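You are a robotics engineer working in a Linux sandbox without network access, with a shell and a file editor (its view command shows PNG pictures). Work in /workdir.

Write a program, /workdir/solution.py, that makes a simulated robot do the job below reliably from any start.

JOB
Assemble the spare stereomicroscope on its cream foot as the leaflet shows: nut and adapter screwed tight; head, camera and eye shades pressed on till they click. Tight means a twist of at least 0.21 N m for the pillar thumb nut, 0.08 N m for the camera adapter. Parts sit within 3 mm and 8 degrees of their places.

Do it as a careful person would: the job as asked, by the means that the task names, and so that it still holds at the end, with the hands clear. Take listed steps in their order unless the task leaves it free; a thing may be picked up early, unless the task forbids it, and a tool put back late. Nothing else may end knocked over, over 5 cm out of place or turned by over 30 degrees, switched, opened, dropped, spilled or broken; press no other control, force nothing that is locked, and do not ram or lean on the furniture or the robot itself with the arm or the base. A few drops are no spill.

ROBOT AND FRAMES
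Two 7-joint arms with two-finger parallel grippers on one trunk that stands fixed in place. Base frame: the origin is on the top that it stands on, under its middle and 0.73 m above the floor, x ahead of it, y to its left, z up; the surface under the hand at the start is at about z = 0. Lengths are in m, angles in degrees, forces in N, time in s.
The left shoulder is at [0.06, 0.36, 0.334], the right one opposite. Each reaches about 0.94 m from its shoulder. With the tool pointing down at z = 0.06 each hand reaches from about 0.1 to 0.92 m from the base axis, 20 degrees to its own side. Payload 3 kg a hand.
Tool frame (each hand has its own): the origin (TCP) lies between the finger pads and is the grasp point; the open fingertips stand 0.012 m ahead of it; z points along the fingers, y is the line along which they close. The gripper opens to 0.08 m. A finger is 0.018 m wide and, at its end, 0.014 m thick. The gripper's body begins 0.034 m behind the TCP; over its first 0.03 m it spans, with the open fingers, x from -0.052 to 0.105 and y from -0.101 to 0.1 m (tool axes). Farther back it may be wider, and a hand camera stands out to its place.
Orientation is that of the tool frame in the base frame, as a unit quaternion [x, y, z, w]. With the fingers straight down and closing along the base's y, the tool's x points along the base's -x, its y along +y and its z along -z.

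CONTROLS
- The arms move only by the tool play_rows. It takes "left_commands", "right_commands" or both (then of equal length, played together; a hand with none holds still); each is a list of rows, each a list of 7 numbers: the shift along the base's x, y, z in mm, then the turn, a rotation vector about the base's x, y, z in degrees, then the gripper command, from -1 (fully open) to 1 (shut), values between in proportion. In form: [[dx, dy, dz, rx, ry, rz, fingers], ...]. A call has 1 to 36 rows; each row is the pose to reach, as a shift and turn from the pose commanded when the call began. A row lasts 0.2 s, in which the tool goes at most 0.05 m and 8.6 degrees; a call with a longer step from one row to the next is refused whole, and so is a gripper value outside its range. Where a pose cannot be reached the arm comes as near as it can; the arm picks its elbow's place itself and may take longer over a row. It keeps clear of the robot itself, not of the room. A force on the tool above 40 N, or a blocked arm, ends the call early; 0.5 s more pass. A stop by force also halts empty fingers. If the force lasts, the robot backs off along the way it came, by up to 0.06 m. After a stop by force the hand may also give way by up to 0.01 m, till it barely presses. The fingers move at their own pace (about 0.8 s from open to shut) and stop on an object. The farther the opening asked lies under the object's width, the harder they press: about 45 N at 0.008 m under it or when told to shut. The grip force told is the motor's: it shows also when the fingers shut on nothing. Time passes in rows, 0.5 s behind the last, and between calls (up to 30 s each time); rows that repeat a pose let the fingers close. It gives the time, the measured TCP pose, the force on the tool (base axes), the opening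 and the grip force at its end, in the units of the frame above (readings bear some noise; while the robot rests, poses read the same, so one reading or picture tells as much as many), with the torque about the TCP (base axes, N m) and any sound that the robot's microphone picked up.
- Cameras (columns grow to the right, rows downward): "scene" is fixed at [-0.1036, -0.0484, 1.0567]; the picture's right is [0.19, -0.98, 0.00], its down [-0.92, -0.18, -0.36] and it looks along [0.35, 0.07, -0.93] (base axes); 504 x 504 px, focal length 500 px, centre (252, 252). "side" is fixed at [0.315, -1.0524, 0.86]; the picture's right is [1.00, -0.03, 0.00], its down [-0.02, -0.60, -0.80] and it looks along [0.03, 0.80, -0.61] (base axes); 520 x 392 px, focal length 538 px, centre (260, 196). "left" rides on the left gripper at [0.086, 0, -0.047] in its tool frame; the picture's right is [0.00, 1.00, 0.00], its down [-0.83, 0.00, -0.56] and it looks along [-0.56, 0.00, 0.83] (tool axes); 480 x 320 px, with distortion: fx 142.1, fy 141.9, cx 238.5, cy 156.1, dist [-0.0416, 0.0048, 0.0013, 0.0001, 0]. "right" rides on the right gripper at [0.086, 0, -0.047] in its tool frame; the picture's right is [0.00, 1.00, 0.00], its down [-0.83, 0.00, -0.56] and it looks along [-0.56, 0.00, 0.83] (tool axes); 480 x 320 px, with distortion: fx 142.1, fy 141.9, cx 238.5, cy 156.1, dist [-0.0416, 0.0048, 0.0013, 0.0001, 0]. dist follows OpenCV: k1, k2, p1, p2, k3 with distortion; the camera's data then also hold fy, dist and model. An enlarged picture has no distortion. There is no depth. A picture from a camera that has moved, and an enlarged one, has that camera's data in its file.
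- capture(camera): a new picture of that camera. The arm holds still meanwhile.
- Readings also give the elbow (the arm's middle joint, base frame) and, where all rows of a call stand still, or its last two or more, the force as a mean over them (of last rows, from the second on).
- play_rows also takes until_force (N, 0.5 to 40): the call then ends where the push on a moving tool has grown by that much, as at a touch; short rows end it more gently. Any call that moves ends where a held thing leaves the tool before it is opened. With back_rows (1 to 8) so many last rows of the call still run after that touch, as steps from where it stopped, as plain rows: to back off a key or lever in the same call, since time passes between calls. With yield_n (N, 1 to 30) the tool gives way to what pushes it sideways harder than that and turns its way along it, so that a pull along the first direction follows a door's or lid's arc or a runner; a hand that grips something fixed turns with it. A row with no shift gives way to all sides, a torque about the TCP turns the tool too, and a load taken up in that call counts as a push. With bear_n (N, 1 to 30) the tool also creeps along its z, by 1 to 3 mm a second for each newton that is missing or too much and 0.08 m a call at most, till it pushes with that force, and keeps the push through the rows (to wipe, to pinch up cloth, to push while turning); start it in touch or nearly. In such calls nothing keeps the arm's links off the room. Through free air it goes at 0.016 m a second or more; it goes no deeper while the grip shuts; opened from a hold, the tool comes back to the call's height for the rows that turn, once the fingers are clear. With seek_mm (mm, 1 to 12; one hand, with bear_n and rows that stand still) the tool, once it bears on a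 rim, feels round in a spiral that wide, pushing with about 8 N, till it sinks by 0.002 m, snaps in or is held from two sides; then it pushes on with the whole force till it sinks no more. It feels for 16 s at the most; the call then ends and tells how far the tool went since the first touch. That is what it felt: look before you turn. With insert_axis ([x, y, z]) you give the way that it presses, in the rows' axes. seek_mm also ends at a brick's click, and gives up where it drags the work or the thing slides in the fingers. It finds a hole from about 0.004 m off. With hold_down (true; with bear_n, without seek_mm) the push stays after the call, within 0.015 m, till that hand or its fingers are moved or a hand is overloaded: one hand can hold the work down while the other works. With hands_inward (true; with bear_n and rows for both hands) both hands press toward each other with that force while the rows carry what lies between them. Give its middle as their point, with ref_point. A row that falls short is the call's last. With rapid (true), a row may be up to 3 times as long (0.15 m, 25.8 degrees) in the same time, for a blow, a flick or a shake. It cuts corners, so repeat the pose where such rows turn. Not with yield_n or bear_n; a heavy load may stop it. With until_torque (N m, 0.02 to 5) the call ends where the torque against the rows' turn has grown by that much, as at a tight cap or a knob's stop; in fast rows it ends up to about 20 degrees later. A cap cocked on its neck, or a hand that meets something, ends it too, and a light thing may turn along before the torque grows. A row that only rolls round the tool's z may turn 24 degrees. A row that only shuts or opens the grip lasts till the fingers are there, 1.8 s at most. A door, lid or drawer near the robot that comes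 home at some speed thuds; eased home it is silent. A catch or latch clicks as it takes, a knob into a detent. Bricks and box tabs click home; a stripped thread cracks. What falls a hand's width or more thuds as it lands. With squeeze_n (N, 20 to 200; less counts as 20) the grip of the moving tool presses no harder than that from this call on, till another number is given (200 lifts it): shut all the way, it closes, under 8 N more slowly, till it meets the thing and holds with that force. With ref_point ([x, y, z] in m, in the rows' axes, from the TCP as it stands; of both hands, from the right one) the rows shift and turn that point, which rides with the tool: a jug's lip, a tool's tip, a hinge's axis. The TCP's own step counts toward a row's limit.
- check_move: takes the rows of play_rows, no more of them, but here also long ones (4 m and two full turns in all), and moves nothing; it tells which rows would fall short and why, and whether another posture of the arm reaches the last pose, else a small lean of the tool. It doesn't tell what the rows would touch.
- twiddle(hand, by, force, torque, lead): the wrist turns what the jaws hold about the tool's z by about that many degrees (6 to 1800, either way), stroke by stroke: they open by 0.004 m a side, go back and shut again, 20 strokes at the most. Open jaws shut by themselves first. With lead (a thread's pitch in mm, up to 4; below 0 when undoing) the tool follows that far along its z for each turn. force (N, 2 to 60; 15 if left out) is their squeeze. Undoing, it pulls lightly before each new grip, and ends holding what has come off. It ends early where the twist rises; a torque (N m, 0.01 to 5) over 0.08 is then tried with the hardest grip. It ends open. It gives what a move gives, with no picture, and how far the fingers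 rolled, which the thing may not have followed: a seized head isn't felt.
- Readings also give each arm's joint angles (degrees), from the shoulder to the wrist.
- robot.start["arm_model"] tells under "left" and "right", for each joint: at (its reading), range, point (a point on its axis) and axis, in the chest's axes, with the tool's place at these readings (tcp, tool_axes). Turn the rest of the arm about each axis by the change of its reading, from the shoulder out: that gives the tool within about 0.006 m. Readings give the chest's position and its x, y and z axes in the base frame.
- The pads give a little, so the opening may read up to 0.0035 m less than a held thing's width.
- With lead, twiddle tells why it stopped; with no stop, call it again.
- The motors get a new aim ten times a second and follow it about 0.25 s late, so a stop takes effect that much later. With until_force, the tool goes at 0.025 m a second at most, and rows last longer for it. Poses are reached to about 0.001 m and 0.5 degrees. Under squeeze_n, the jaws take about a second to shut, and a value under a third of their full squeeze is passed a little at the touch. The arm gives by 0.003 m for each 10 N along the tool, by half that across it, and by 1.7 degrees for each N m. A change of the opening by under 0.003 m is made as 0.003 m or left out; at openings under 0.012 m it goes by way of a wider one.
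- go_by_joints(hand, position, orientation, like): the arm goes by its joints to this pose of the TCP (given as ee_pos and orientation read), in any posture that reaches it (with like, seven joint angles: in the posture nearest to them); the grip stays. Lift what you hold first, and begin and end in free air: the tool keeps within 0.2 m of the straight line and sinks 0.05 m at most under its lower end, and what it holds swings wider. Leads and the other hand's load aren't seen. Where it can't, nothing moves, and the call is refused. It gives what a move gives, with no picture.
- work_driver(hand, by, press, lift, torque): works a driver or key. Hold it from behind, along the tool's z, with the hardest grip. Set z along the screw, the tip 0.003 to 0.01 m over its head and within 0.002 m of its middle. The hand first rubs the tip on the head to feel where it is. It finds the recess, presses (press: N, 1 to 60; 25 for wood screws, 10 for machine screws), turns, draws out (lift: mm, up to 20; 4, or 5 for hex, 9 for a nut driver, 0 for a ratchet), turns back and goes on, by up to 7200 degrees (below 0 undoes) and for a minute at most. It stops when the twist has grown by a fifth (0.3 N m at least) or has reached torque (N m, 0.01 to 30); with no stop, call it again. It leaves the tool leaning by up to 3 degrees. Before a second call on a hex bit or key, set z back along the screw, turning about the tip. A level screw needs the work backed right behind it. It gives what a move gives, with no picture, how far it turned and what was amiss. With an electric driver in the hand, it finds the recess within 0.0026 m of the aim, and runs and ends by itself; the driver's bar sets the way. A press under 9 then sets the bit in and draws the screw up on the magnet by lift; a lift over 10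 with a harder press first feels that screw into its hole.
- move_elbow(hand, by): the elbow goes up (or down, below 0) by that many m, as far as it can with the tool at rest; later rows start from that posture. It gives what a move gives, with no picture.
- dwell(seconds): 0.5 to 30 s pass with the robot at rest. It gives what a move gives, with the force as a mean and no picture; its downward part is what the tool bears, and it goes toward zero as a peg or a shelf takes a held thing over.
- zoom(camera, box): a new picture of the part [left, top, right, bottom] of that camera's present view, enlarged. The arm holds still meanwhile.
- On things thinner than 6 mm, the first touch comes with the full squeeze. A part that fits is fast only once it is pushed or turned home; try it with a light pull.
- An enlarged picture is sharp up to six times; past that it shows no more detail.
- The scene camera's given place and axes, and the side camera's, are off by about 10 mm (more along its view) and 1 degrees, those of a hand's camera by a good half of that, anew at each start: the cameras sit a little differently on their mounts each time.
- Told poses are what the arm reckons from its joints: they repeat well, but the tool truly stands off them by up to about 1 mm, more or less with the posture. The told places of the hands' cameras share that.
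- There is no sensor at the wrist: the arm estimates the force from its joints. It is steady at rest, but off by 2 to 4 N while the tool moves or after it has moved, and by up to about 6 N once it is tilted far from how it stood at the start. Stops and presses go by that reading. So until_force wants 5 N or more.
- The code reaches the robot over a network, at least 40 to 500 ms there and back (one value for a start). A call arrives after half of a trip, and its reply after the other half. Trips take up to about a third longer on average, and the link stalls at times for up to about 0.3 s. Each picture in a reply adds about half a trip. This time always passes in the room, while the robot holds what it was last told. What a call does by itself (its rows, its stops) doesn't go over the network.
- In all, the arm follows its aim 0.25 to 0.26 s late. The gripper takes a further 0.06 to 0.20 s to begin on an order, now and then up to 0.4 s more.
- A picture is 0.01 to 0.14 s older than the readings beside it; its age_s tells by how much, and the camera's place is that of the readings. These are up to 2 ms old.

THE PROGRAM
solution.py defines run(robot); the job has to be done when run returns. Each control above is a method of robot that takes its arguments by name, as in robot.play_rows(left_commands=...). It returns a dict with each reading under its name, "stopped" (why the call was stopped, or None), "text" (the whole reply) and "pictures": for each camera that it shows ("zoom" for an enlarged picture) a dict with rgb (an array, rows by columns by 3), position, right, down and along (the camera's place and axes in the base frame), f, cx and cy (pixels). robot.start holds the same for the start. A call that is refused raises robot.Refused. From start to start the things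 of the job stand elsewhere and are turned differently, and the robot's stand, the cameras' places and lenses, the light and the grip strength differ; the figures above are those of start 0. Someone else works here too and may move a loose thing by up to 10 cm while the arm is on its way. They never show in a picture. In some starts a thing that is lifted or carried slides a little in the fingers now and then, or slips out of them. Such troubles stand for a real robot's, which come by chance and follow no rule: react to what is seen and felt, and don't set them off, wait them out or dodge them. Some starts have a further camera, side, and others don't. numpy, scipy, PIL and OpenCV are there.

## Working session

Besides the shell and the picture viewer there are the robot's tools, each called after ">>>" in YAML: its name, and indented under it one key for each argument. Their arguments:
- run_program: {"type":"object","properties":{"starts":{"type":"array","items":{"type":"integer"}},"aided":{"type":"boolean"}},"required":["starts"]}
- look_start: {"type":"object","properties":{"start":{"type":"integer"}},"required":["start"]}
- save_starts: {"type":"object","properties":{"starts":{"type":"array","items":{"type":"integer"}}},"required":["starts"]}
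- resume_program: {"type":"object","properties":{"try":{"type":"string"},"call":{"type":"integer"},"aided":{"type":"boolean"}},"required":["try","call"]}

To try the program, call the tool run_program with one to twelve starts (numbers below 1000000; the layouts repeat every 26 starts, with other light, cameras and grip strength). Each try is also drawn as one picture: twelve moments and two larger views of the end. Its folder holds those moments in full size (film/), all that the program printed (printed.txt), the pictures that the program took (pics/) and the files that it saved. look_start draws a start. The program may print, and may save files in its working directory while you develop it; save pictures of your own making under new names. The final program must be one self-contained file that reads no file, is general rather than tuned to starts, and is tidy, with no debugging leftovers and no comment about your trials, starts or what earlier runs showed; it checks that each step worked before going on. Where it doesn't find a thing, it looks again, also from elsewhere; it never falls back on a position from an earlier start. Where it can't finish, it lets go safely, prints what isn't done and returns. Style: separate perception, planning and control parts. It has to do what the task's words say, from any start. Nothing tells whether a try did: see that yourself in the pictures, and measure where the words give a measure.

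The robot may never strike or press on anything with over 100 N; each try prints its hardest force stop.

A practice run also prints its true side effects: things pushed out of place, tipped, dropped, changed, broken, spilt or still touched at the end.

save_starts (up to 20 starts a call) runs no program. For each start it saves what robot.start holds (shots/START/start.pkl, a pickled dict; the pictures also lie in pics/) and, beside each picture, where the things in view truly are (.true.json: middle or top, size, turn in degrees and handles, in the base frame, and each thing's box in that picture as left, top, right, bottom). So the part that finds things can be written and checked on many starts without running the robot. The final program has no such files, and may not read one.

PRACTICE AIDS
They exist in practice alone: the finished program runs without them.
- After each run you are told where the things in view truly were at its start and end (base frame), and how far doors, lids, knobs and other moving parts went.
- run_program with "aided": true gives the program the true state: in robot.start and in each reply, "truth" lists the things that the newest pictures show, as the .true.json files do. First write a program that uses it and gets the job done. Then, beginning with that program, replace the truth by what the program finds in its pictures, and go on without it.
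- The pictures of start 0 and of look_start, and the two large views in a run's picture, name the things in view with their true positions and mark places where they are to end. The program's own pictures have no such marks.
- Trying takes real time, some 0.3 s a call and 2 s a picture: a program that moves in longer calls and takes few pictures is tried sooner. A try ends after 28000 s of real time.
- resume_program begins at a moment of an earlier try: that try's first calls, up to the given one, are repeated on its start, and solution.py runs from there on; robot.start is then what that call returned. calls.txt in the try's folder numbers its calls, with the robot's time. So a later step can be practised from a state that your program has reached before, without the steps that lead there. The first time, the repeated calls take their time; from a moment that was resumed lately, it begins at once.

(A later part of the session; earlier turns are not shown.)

View /workdir/runs/034_start0/film.png

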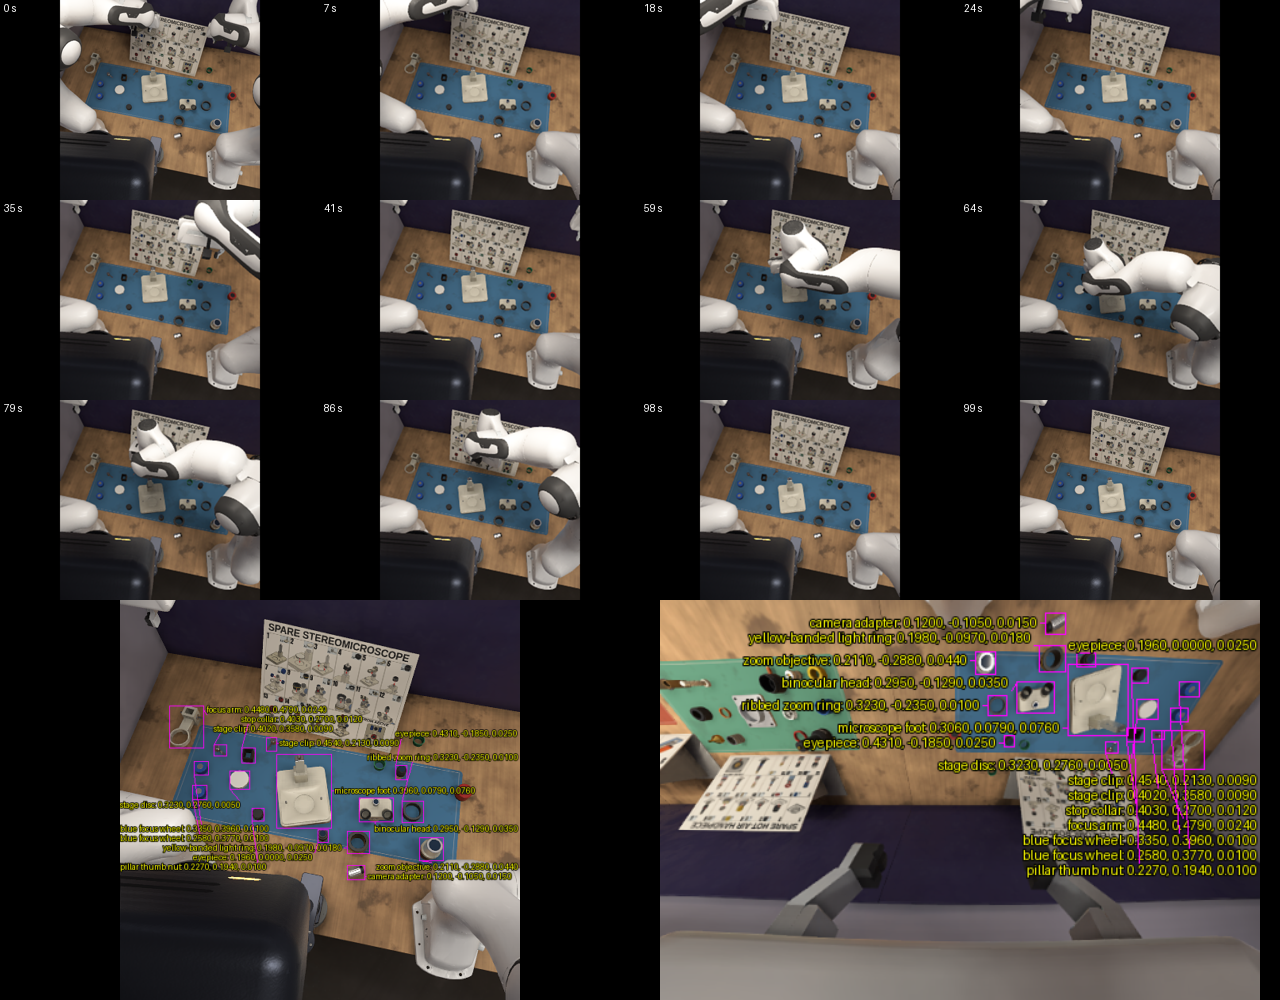

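```bash
cd /workdir && cat src/c_vision.py src/c_wsurvey.py
```

```text
# ======================================================================================
# Perception: fitting solids to the edges in a picture
# ======================================================================================

def camera_pose(picture):
    pose = shift(*picture["position"])
    pose[:3, :3] = Rotation.from_matrix(np.array([picture["right"], picture["down"], picture["along"]]).T).as_matrix()
    return pose


def lookup(image, pixels):
    """Interpolates an image at an array of (column, row) places; 0 outside it."""
    grid = np.asarray(pixels, np.float32).reshape(len(pixels), -1, 2) - 0.5
    return cv2.remap(image, grid, None, cv2.INTER_LINEAR).reshape(np.shape(pixels)[:-1] + image.shape[2:])


class View:
    """An undistorted picture with the camera's pose. `cover` lists solids, in the base frame, that hide things.

    A stitched picture may have gaps: its "known" mask tells which pixels hold something.
    """
    DIRECTIONS = 8

    def __init__(self, picture, pose, cover=(), wood=None):
        self.pose, self.cover, self.wood = pose, list(cover), wood
        self.focal, self.centre = picture["f"], np.array([picture["cx"], picture["cy"]])
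        self.rgb = cv2.GaussianBlur(picture["rgb"].astype(np.float32), (0, 0), 0.8)
        self.size = np.array(self.rgb.shape[1::-1])
        known = picture.get("known", np.ones(self.rgb.shape[:2], np.uint8))
        self.known = cv2.erode(known, np.ones((9, 9), np.uint8), borderValue=0) > 0
        self.slopes = [cv2.Sobel(self.rgb, -1, *order, scale=1 / 8) * self.known[..., None] for order in ((1, 0), (0, 1))]
        grain = np.median(np.sqrt((self.slopes[0] ** 2 + self.slopes[1] ** 2).sum(axis=2))[self.known])
        self.faint = 1.5 * grain + 1.0
        self.edge_maps = {}

    @property
    def eye(self):
        return self.pose[:3, 3]

    def behind(self, solids):
        """The same view with more cover."""
        twin = copy.copy(self)
        twin.cover = self.cover + list(solids)
        return twin

    def project(self, points):
        local = transform(inverse(self.pose), points)
        return self.centre + self.focal * local[..., :2] / np.maximum(local[..., 2:], 1e-3)

    def shows(self, pixels):
        places = np.clip(pixels, 0, self.size - 1).astype(int)
        return self.known[places[..., 1], places[..., 0]]

    def on_level(self, pixels, height=0.0):
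        """Where the rays through these pixels meet a level plane."""
        flat = (np.asarray(pixels, float) - self.centre) / self.focal
        rays = np.concatenate([flat, np.ones_like(flat[..., :1])], axis=-1) @ self.pose[:3, :3].T
        return self.eye + rays * (height - self.eye[2]) / np.minimum(rays[..., 2:], -1e-3)

    def pixel_size(self, point):
        return transform(inverse(self.pose), point)[2] / self.focal

    def clarity(self, slope):
        """From 0 for no edge to 1 for a plain one."""
        return slope ** 2 / (slope ** 2 + self.faint ** 2)

    def edge_map(self, spread):
        """For each direction, how plain an edge that runs across it is within `spread` pixels of each pixel."""
        if spread not in self.edge_maps:
            across, down = self.slopes
            xx, xy, yy = ((a * b).sum(axis=2) for a, b in ((across, across), (across, down), (down, down)))
            xx, xy, yy = (cv2.GaussianBlur(term, (0, 0), 0.8) for term in (xx, xy, yy))
            slope = np.sqrt(np.hypot(xx - yy, 2 * xy))
            plain = self.clarity(slope / 2) * (slope >= 0.6 * cv2.dilate(slope, np.ones((5, 5), np.uint8)))
            doubled = np.arctan2(2 * xy, xx - yy)
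            disc = cv2.getStructuringElement(cv2.MORPH_ELLIPSE, (2 * spread + 1,) * 2)
            maps = [plain * np.maximum(np.cos(doubled - 2 * np.pi * k / self.DIRECTIONS), 0) ** 3
                    for k in range(self.DIRECTIONS)]
            self.edge_maps[spread] = np.array([cv2.GaussianBlur(cv2.dilate(m, disc), (0, 0), spread / 2 + 0.5)
                                               for m in maps])
        return self.edge_maps[spread]

    def colouring(self, paints):
        """For each of the paints, how well each pixel matches it, from 0 to 1."""
        red, green, blue = np.moveaxis(np.log(self.rgb + 8) - self.wood, -1, 0)
        level = (red + green + blue) / 3
        return np.array([np.clip(np.minimum(level - least, greatest - level) / 0.3 + 0.5, 0, 1)
                         / (1 + (np.hypot(red - green - redness, blue - green - blueness) / stray) ** 4)
                         for redness, blueness, stray, least, greatest in paints.values()], np.float32)

    @cached_property
    def foreground(self):
        """How unlike both the wood and the mat each pixel is. Where those two meet counts as ground."""
        grounds = self.colouring(GROUNDS)
        seam = np.minimum(*(cv2.dilate(ground, np.ones((7, 7), np.uint8)) for ground in grounds[:2]))
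        return 1 - np.maximum(grounds.max(axis=0), seam)

    @cached_property
    def paint_maps(self):
        return self.colouring(PAINTS) * self.foreground

    def open_pixels(self):
        """Which pixels hold something other than the cover."""
        mask = self.known.astype(np.uint8)
        for solid in self.cover:
            corners = solid.corners(10 * MM)
            corners[:, 2] = np.minimum(corners[:, 2], self.eye[2] - 0.02)
            cv2.fillConvexPoly(mask, cv2.convexHull(self.project(corners).astype(np.int32)), 0)
        return mask > 0

    def patches(self, kind, pose):
        """Points on the faces that a part turns to the camera (base frame), and their paints."""
        points, paints = kind.skin
        points = transform(pose, points)
        order = np.argsort(np.linalg.norm(points - self.eye, axis=1))
        cell = 1.9 * kind.grain / self.pixel_size(transform(pose, kind.centre))
        nearest = order[np.unique(self.project(points[order]) // cell @ (1, 1000), return_index=True)[1]]
        return points[nearest], paints[nearest]

    def colour_match(self, part):
        """How well the visible faces of a part match its paints, from 0 to 1."""
        points, paints = self.patches(part.kind, part.pose)
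        seen = self.unhidden([], np.eye(4), points)
        columns, rows = self.project(points[seen]).astype(int).T
        return self.paint_maps[paints[seen], rows, columns].sum() / max(len(rows), 1)

    def unhidden(self, solids, pose, points):
        """Which of a part's points (part frame) are in the picture and not hidden."""
        seen = self.shows(self.project(transform(pose, points)))
        eye = transform(inverse(pose), self.eye)
        for solid in list(solids) + placed(self.cover, inverse(pose)):
            seen[seen] = ~solid.hides(points[seen], eye)
        return seen

    def outline(self, solids, pose, spacing=7):
        """The visible edge points of a part (part frame), with their pixels and the edges' normals there."""
        eye = transform(inverse(pose), self.eye)
        step = spacing * self.pixel_size(transform(pose @ solids[0].at, (0, 0, solids[0].top)))
        points, tangents = (np.concatenate(group) for group in zip(*(s.edges(eye, abs(step)) for s in solids)))
        seen = self.unhidden(solids, pose, points)
        points, tangents = points[seen], tangents[seen]
        pixels = self.project(transform(pose, points))
        along = unit(self.project(transform(pose, points + 0.1 * MM * tangents)) - pixels)
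        return points, pixels, along[:, ::-1] * (1, -1)

    def nearest_edges(self, pixels, normals, reach):
        """How far along each normal the likeliest edge lies, and how plain it is."""
        offsets = np.arange(-reach - 1, reach + 1.1, 0.5)
        tangents = normals[:, ::-1] * (1, -1)
        probes = (pixels[:, None, None] + offsets[:, None, None] * normals[:, None, None]
                  + np.array([-2, 0, 2])[:, None] * tangents[:, None, None])
        across, down = (lookup(slope, probes).mean(axis=2) for slope in self.slopes)
        slope, sideways = (np.linalg.norm(across * v[:, None, :1] + down * v[:, None, 1:], axis=2)
                           for v in (normals, tangents))
        before, middle, after = slope[:, :-2], slope[:, 1:-1], slope[:, 2:]
        plain = self.clarity(np.maximum(middle - 1.5 * sideways[:, 1:-1], 0)) * ((middle > before) & (middle >= after))
        pick = np.arange(len(pixels)), (plain * middle ** 0.3 * np.exp(-(offsets[1:-1] / reach) ** 2)).argmax(axis=1)
        bend = np.minimum(before[pick] - 2 * middle[pick] + after[pick], -1e-6)
        return offsets[1:-1][pick[1]] + np.clip(0.25 * (before[pick] - after[pick]) / bend, -0.5, 0.5), plain[pick]


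def camera_matrix(picture):
    return np.array([[picture["f"], 0, picture["cx"] - 0.5], [0, picture["f"], picture["cy"] - 0.5], [0, 0, 1]])


def stitched(pictures, low, high):
    """Joins pictures taken from one place into one that looks straight down, a pixel to each mm of the table."""
    x, y, z = pictures[0]["position"]
    size = tuple(int(side / MM) for side in np.subtract(high, low)[::-1])
    whole = dict(position=(x, y, z), right=(0, -1, 0), down=(-1, 0, 0), along=(0, 0, -1),
                 f=z / MM, cx=(high[1] - y) / MM, cy=(high[0] - x) / MM)
    rays = camera_pose(whole)[:3, :3] @ np.linalg.inv(camera_matrix(whole))
    total = np.zeros(size[::-1] + (4,), np.float32)
    for picture in pictures:
        rgb = picture["rgb"].astype(np.float32)
        weight = np.outer(*(np.hanning(side) + 0.01 for side in rgb.shape[:2])).astype(np.float32)[..., None]
        warp = camera_matrix(picture) @ camera_pose(picture)[:3, :3].T @ rays
        total += cv2.warpPerspective(np.dstack([rgb * weight, weight]), warp, size,
                                     flags=cv2.INTER_LINEAR | cv2.WARP_INVERSE_MAP)
    weight = total[..., 3:]
    return dict(whole, rgb=(total[..., :3] / np.maximum(weight, 1e-6)).astype(np.uint8),
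                known=(weight[..., 0] > 5e-5).astype(np.uint8))


@dataclass
class Fit:
    pose: np.ndarray
    support: float = 0.0                # the share of the visible edges that the pictures bear out
    information: np.ndarray = None      # inverse covariance of a shift (m) and turn (radians) in the part frame


def nudged(pose, twist):
    return pose @ shift(*twist[:3]) @ turn(*np.degrees(twist[3:]))


def twist_between(start, end):
    change = inverse(start) @ end
    return np.append(change[:3, 3], np.radians(rotation_between(np.eye(4), change)))


def search(view, solids, poses, reach, axes=((1, 0, 0), (0, 1, 0))):
    """The pose that best lines up with the edges, among these poses shifted by up to `reach` along two axes."""
    best = Fit(poses[0], -1.0)
    for pose in poses:
        points, pixels, normals = view.outline(solids, pose, spacing=10)
        if len(points) < 8:
            continue
        every = len(points) // 160 + 1
        points, pixels, normals = transform(pose, points[::every]), pixels[::every], normals[::every]
        pixel = view.pixel_size(points.mean(axis=0))
        spread = int(np.clip(reach / pixel / 30, 1, 4))
        count = int(min(reach / pixel / spread / 1.5, 30)) + 1
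        steps = np.linspace(-reach, reach, 2 * count + 1)
        shifts = np.stack(np.meshgrid(steps, steps), axis=-1).reshape(-1, 2)
        flow = np.array([view.project(points + MM * np.array(axis)) - pixels for axis in axes]) / MM
        places = (pixels + (shifts @ flow.reshape(2, -1)).reshape(len(shifts), -1, 2)).astype(int)
        places = np.clip(places, 0, view.size - 1)
        bins = np.round(np.arctan2(normals[:, 1], normals[:, 0]) / np.pi * View.DIRECTIONS).astype(int)
        scores = view.edge_map(spread)[bins % View.DIRECTIONS, places[..., 1], places[..., 0]].mean(axis=1)
        if scores.max() > best.support:
            best = Fit(shift(*shifts[scores.argmax()] @ np.array(axes)) @ pose, float(scores.max()))
    return best


def refine(views, solids, pose, doubt, prior=None, reaches=(5, 4, 3, 2, 1.5, 1.5)):
    """Pulls a part's edges onto those in the views.

    `doubt` tells how far the pose may differ from `prior`: along the part's axes in mm, about them in degrees.
    """
    prior = pose if prior is None else prior
    stiffness = np.diag(1 / np.append(np.multiply(doubt[:3], MM), np.radians(doubt[3:])) ** 2)
    fit = Fit(pose, 0.0, stiffness)
    for reach in reaches:
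        rows, misses, plain = [], [], []
        for view in views:
            points, pixels, normals = view.outline(solids, fit.pose)
            if len(points) < 8:
                continue
            offsets, clarity = view.nearest_edges(pixels, normals, reach)
            flow = np.array([view.project(transform(fit.pose, points + 0.1 * MM * axis)) - pixels for axis in np.eye(3)])
            lever = np.einsum("anp,np->na", flow, normals) / (0.1 * MM)
            rows.append(np.hstack([lever, np.cross(points, lever)]))
            misses.append(offsets)
            plain.append(clarity)
        if not rows:
            return Fit(fit.pose, 0.0, stiffness)
        rows, misses, plain = np.concatenate(rows), np.concatenate(misses), np.concatenate(plain)
        step, pull = np.zeros(6), stiffness @ twist_between(fit.pose, prior)
        for _ in range(4):
            weights = 0.5 * plain / (1 + ((misses - rows @ step) / (0.35 * reach)) ** 2) ** 2
            information = (rows.T * weights) @ rows
            step = np.linalg.solve(information + stiffness, (rows.T * weights) @ misses + pull)
        support = float(np.mean(plain * (np.abs(misses - rows @ step) < 1.0)))
        fit = Fit(nudged(fit.pose, step), support, information)
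    return fit


def relocate(views, part, doubt, frame=None, reach=0.0, swings=(0,), axes=((1, 0, 0), (0, 1, 0))):
    """Finds a part near where it was thought to be. Its freedom is told along and about the axes of `frame`:
    `doubt` as for refine, and a search by `reach` along two axes and by `swings` about the third."""
    frame = shift(*part.centre) if frame is None else frame
    relative = inverse(frame) @ part.pose
    solids, start = placed(part.kind.solids, relative), frame
    if reach:
        poses = [frame @ turn(*swing * np.cross(*axes)) for swing in swings]
        start = search(views[-1], solids, poses, reach, np.array(axes) @ frame[:3, :3].T).pose
    fit = refine(views, solids, start, doubt)
    return Fit(fit.pose @ relative, fit.support, fit.information)

# ======================================================================================
# Perception: finding things in pictures that look down on the bench
# ======================================================================================

def wood_tone(picture):
    """The logarithms of the usual red, green and blue of the bench's wood."""
    tones = np.log(picture["rgb"][picture["known"] > 0] + 8.0)
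    return np.median(tones[tones[:, 0] - tones[:, 2] > 0.45], axis=0).astype(np.float32)


def bench_top(views):
    """The lowest and the highest corner of the wooden top, as far as the views show it."""
    spots = []
    for view in views:
        wood = cv2.erode(((view.colouring(GROUNDS)[0] > 0.7) & view.known).astype(np.uint8), np.ones((7, 7), np.uint8))
        spots.append(view.on_level(np.argwhere(wood)[:, ::-1])[:, :2])
    return np.percentile(np.concatenate(spots), (0.2, 99.8), axis=0) + [[-4 * MM], [4 * MM]]


class Finder:
    """Finds parts by their colours and then by their edges. What has been found covers its share of the views."""
    STRICT, LENIENT, LEAST_MERIT = 0.56, 0.44, 0.22

    def __init__(self, views, known, top):
        self.views = [view.behind(()) for view in views if view.paint_maps.size]
        self.free, self.least_match = [], self.STRICT
        for view in self.views:
            spots = view.on_level(np.indices(view.size).T)[..., :2]
            self.free.append(((spots > top[0]) & (spots < top[1])).all(axis=2))
        self.note(known)

    def note(self, parts):
        self.maps = []
        for view, free in zip(self.views, self.free):
            view.cover = view.cover + [solid for part in parts for solid in part.solids]
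            free &= view.open_pixels()
            self.maps.append(np.pad(np.where(free, view.paint_maps - 0.5, 0), ((0, 0), (1, 1), (1, 1))))

    def sweep(self, kind, pose, shifts):
        """The number of a part's patches in the views and, for each shift of it, their surplus of matches."""
        surplus, count = np.zeros(len(shifts)), 1
        for view, maps in zip(self.views, self.maps):
            middle = view.project(transform(pose, kind.centre))
            if (np.abs(middle - view.size / 2) - view.size / 2).max() > (kind.radius + shifts.max()) / MM:
                continue
            points, paints = view.patches(kind, pose)
            pixels = view.project(points)
            flow = np.array([view.project(points + MM * axis) - pixels for axis in np.eye(3)[:2]]) / MM
            places = (pixels + 1 + (shifts @ flow.reshape(2, -1)).reshape(len(shifts), -1, 2)).astype(int)
            places = np.clip(places, 0, view.size + 1)
            surplus += maps[paints, places[..., 1], places[..., 0]].sum(axis=1)
            count += np.count_nonzero(view.shows(pixels))
        return count, surplus

    def match(self, kind, pose):
        """How well the part's colours match the views, from 0 to 1."""
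        count, surplus = self.sweep(kind, pose, np.zeros((1, 2)))
        return 0.5 + surplus[0] / count

    def in_sight(self, part):
        """Whether one of the views shows most of the place where a part was."""
        for view, free in zip(self.views, self.free):
            pixels = view.project(view.patches(part.kind, part.pose)[0])
            columns, rows = np.clip(pixels, 0, view.size - 1).astype(int).T
            if free[rows, columns].mean() > 0.8:
                return True
        return False

    def confirms(self, part):
        fit = relocate(self.views, part, (3, 3, 0.3, 0.1, 0.1, 3))
        return self.match(part.kind, fit.pose) > self.LENIENT and fit.support > self.LEAST_MERIT

    def scan(self, kind, poses, reach, step):
        """The pose that matches best, among these shifted over the table by up to `reach`."""
        steps = np.arange(-int(reach / step), int(reach / step) + 1) * step
        shifts = np.stack(np.meshgrid(steps, steps), axis=-1).reshape(-1, 2)
        surplus = np.array([self.sweep(kind, pose, shifts)[1] for pose in poses])
        index, best = np.unravel_index(surplus.argmax(), surplus.shape)
        return shift(*shifts[best]) @ poses[index]

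    def sharpen(self, kind, rest, pose, step, turning):
        """Improves a rough pose by colours and then by edges. The merit is the product of match and support."""
        if self.match(kind, pose) < self.least_match - 0.05:
            return 0.0, pose
        while step > 2.5 * MM:
            step /= 2
            swings = np.arange(-2, 3) * np.degrees(step / kind.radius) if turning else (0,)
            upright = pose @ inverse(rest)
            pose = self.scan(kind, [upright @ turn(z=angle) @ rest for angle in swings], 2.1 * step, step)
        if self.match(kind, pose) < self.least_match:
            return 0.0, pose
        fit = relocate(self.views, Part(kind, pose), (5, 5, 0.3, 0.1, 0.1, 5))
        return fit.support * self.match(kind, fit.pose), fit.pose

    def locate(self, kind, rest, spot, reach, turns=None):
        """The merit and the pose of the likeliest fit near a spot. Each quarter of a turn gets its own chance."""
        step = np.clip(kind.radius / 6, 4 * MM, 20 * MM)
        if turns is None:
            period = kind.period if abs(rest[2, 2]) > 0.99 else 360
            turns = np.arange(0, period or 1, np.degrees(2 * step / kind.radius))
        rough = [self.scan(kind, [shift(*spot) @ turn(z=angle) @ rest for angle in quarter], reach, step)
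                 for quarter in np.array_split(turns, int(np.ptp(turns) // 90) + 1)]
        best = max(self.match(kind, pose) for pose in rough)
        return max((self.sharpen(kind, rest, pose, step, len(turns) > 1)
                    for pose in rough if self.match(kind, pose) > best - 0.08), key=lambda fit: fit[0])

    def blobs(self):
        """The patches of foreground over the bench that nothing covers yet, those seen most steeply first."""
        found, square = [], np.ones((7, 7), np.uint8)
        for view, free in zip(self.views, self.free):
            mask = cv2.erode(np.uint8(free), square) * (view.foreground > 0.5)
            mask = cv2.morphologyEx(mask, cv2.MORPH_OPEN, square[:4, :4])
            count, labels, sizes, _ = cv2.connectedComponentsWithStats(mask)
            for label in 1 + np.flatnonzero(sizes[1:, cv2.CC_STAT_AREA] > 110):
                middle, radius = cv2.minEnclosingCircle(cv2.findNonZero(np.uint8(labels == label)))
                spot = view.on_level(middle, 0.02)[:2]
                if radius < 180:
                    found.append((np.linalg.norm(spot - view.eye[:2]), spot, radius * MM))
        return [(spot, radius) for _, spot, radius in sorted(found, key=lambda blob: blob[0])]

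    def candidates(self, kinds, spot, radius, any_rest):
        """Each kind of part that could make a blob, with its merit."""
        for kind in dict.fromkeys(kinds):
            if radius > 0.45 * kind.radius:
                for rest in kind.rests if any_rest else [kind.rests[kind.usual_rest]]:
                    merit, pose = self.locate(kind, rest, spot, abs(radius - 0.8 * kind.radius) + 0.008)
                    if merit > self.LEAST_MERIT:
                        yield merit, Part(kind, pose)

    def gather(self, kinds, any_rest=False):
        """As many as can be found of these parts: the plain ones first, then what fits the blobs left over."""
        kinds, found = list(kinds), []
        for self.least_match in (self.STRICT, self.LENIENT):
            tried, before = [], -1
            while kinds and len(found) > before:
                candidates, before = [], len(found)
                for spot, radius in self.blobs():
                    if all(np.linalg.norm(spot - other) > 0.018 or abs(radius - size) > 0.012 for other, size in tried):
                        tried.append((spot, radius))
                        candidates += self.candidates(kinds, spot, radius, any_rest)
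                for _, part in sorted(candidates, key=lambda candidate: -candidate[0]):
                    if part.kind in kinds and not any(part.overlaps(other) for other in found):
                        kinds.remove(part.kind)
                        found.append(part)
                self.note(found[before:])
        return found
```

```bash
cd /workdir && cat src/a_geometry.py dev/ed.py dev/show.py dev/sv.py dev/find_all.sh
```

```text
import copy
import itertools
from collections import Counter
from dataclasses import dataclass, field, replace
from functools import cache, cached_property

import cv2
import numpy as np
from scipy.optimize import least_squares
from scipy.spatial import ConvexHull
from scipy.spatial.transform import Rotation

MM = 1e-3
HANDS = ("left", "right")


class Trouble(Exception):
    """A step did not go as planned; the message says what was seen or felt."""


# ======================================================================================
# Geometry: a pose is a 4 x 4 matrix, lengths are in m, angles in degrees
# ======================================================================================

def shift(x=0.0, y=0.0, z=0.0):
    pose = np.eye(4)
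    pose[:3, 3] = x, y, z
    return pose


def turn(x=0.0, y=0.0, z=0.0):
    """The pose that only rotates, by the rotation vector (x, y, z)."""
    pose = np.eye(4)
    pose[:3, :3] = cv2.Rodrigues(np.radians([x, y, z], dtype=float))[0]
    return pose


def inverse(pose):
    result = np.eye(4)
    result[:3, :3] = pose[:3, :3].T
    result[:3, 3] = -pose[:3, :3].T @ pose[:3, 3]
    return result


def transform(pose, points):
    return np.asarray(points, float) @ pose[:3, :3].T + pose[:3, 3]


def unit(vectors):
    return vectors / np.maximum(np.linalg.norm(vectors, axis=-1, keepdims=True), 1e-12)


def rotation_between(start, end):
    """The rotation vector, in base axes, that takes one pose's axes to the other's."""
    return np.degrees(cv2.Rodrigues(end[:3, :3] @ start[:3, :3].T)[0].ravel())


def blend(start, end, share):
    """The pose that lies this share of the straight way from start to end."""
    pose = turn(*share * rotation_between(start, end)) @ start
    pose[:3, 3] = start[:3, 3] + share * (end[:3, 3] - start[:3, 3])
    return pose


def along(pose, way, length):
    return shift(*way * length) @ pose


def gap(a, b):
    return float(np.linalg.norm(a[:3, 3] - b[:3, 3]))


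def angle_between(a, b):
    return float(np.degrees(np.arccos(np.clip(unit(a) @ unit(b), -1, 1))))


def heading(pose):
    return float(np.degrees(np.arctan2(pose[1, 0], pose[0, 0])))


def wrap(degrees, period=360.0):
    return (degrees + period / 2) % period - period / 2


UP = np.array([0.0, 0.0, 1.0])
FINGERS_DOWN = turn(y=180)

def sub(f,a,b):
    f='/workdir/'+f; s=open(f).read(); assert s.count(a)==1,(f,a[:60],s.count(a)); open(f,'w').write(s.replace(a,b))
def between(f,a,b,new):
    f='/workdir/'+f; s=open(f).read(); assert s.count(a)==1,(f,a[:60],s.count(a)); i=s.index(a); j=s.index(b,i+len(a)) if b else len(s); open(f,'w').write(s[:i]+new+s[j:])
import sys,os,pickle,glob; sys.path.insert(0,'/workdir'); os.chdir('/workdir')
from tools_m import montage, Image
for f in sorted(glob.glob('src/[a-l]_*.py')): exec(open(f).read())
np.set_printoptions(suppress=True,linewidth=220,precision=2)
KN={k.name:k for k in list(globals().values()) if isinstance(k,Kind)}
def tw(T): t=twist_between(np.eye(4),T); return np.append(t[:3]/MM,np.degrees(t[3:])).round(1)
def overlay(e,scale=1,gain=1.3,label=True):
    v=View(e,e['pose']); im=cv2.resize(np.clip(255*(e['rgb']/255*gain)**.75,0,255).astype('u1'),None,fx=scale,fy=scale,interpolation=cv2.INTER_CUBIC)
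    parts=[Part(KN[n],p) for n,p in e['items']]
    for p in parts:
        v.cover=[s for o in parts if o is not p for s in o.solids]
        for u,w in (v.outline(p.kind.solids,p.pose,9)[1]*scale).astype(int): im[w:w+2,u:u+2]=(255,0,0)
    if label: cv2.putText(im,e['tag'],(4,14),0,.5,(255,255,0),1)
    return im
def load(run): return pickle.load(open(glob.glob(f'runs/{int(run):03d}_*')[0]+'/log.pkl','rb'))
if __name__=='__main__' and len(sys.argv)>2:
    L=load(sys.argv[1]); tags=sys.argv[2].split(',')
    sel=[dict(e,tag=f"{i} {e['tag']}") for i,e in enumerate(L) if e['tag'] in tags or tags==['all'] or str(i) in tags]
    sel=eval('sel['+(sys.argv[3] if len(sys.argv)>3 else ':')+']'); cols=int(sys.argv[4]) if len(sys.argv)>4 else 4; sc=float(sys.argv[5]) if len(sys.argv)>5 else 1
    print(len(L),len(sel)); montage([overlay(e,sc) for e in sel[:24]],cols,'m.png')
exec(open('/workdir/dev/show.py').read().split("if __name__")[0])
import json,time
def survey(n): return pickle.load(open(sorted(glob.glob(f'runs/02[78]_start{n}/survey.pkl'))[-1],'rb'))
def things(n):
    seen={}
    for f in glob.glob(f'/workdir/shots/{n}/pics/*.true.json'):
        for t in json.load(open(f))['things']: seen[(t['name'],tuple(t['centre']))]=t
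    return list(seen.values())
def views_of(n,cal=True):
    S=survey(n); out=[]
    for s in S['scans']:
        fix=s['told']@S['cor'][s['hand']]@inverse(s['told']) if cal else np.eye(4)
        v=View(s['pic'],fix@camera_pose(s['pic']),placed(hand_solids(.08),s['tool'])+[x for h in HANDS for x in arm_solids(Kinematics(h,pickle.load(open(f'shots/{n}/start.pkl','rb'))),s['q'][h]) if x.at[2,3]<s['told'][2,3]-.1],wood_tone(s['pic'])); v.raw=s['pic']['rgb']; v.hand=s['hand']; out.append(v)
    return out
OFF={'stage clip':mm(-13.5),'focus arm':mm(y=47.4),'binocular head':mm(y=7.2),'camera adapter':mm(z=14.2)@turn(y=-90)@mm(z=-20.5)}
ALIAS={'blue focus wheel':'focus wheel','yellow-banded light ring':'light ring','ribbed zoom ring':'zoom ring'}
def true_parts(n):
    return [Part(KN[ALIAS.get(t['name'],t['name'])],shift(*t['centre'][:2])@turn(z=t['yaw'])@OFF.get(t['name'],np.eye(4))) for t in things(n) if ALIAS.get(t['name'],t['name']) in KN]

def draw(v,parts,gain=1.2):
    im=np.clip(255*(v.raw/255*gain)**.8,0,255).astype('u1'); c=v.cover; v.cover=[]
    for p in parts:
        for u,w in (v.outline(p.kind.solids,p.pose,5)[1]).astype(int): im[w:w+2,u:u+2]=(255,0,0)
    v.cover=c; return im
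cd /workdir; export OMP_NUM_THREADS=1 OPENBLAS_NUM_THREADS=1; (python3 dev/t_find.py 0 1 2 3 4 5 6 > /tmp/a.txt 2>&1 &  python3 dev/t_find.py 7 8 9 10 11 12 > /tmp/b.txt 2>&1; wait); cat /tmp/a.txt /tmp/b.txt | cut -c1-260
```

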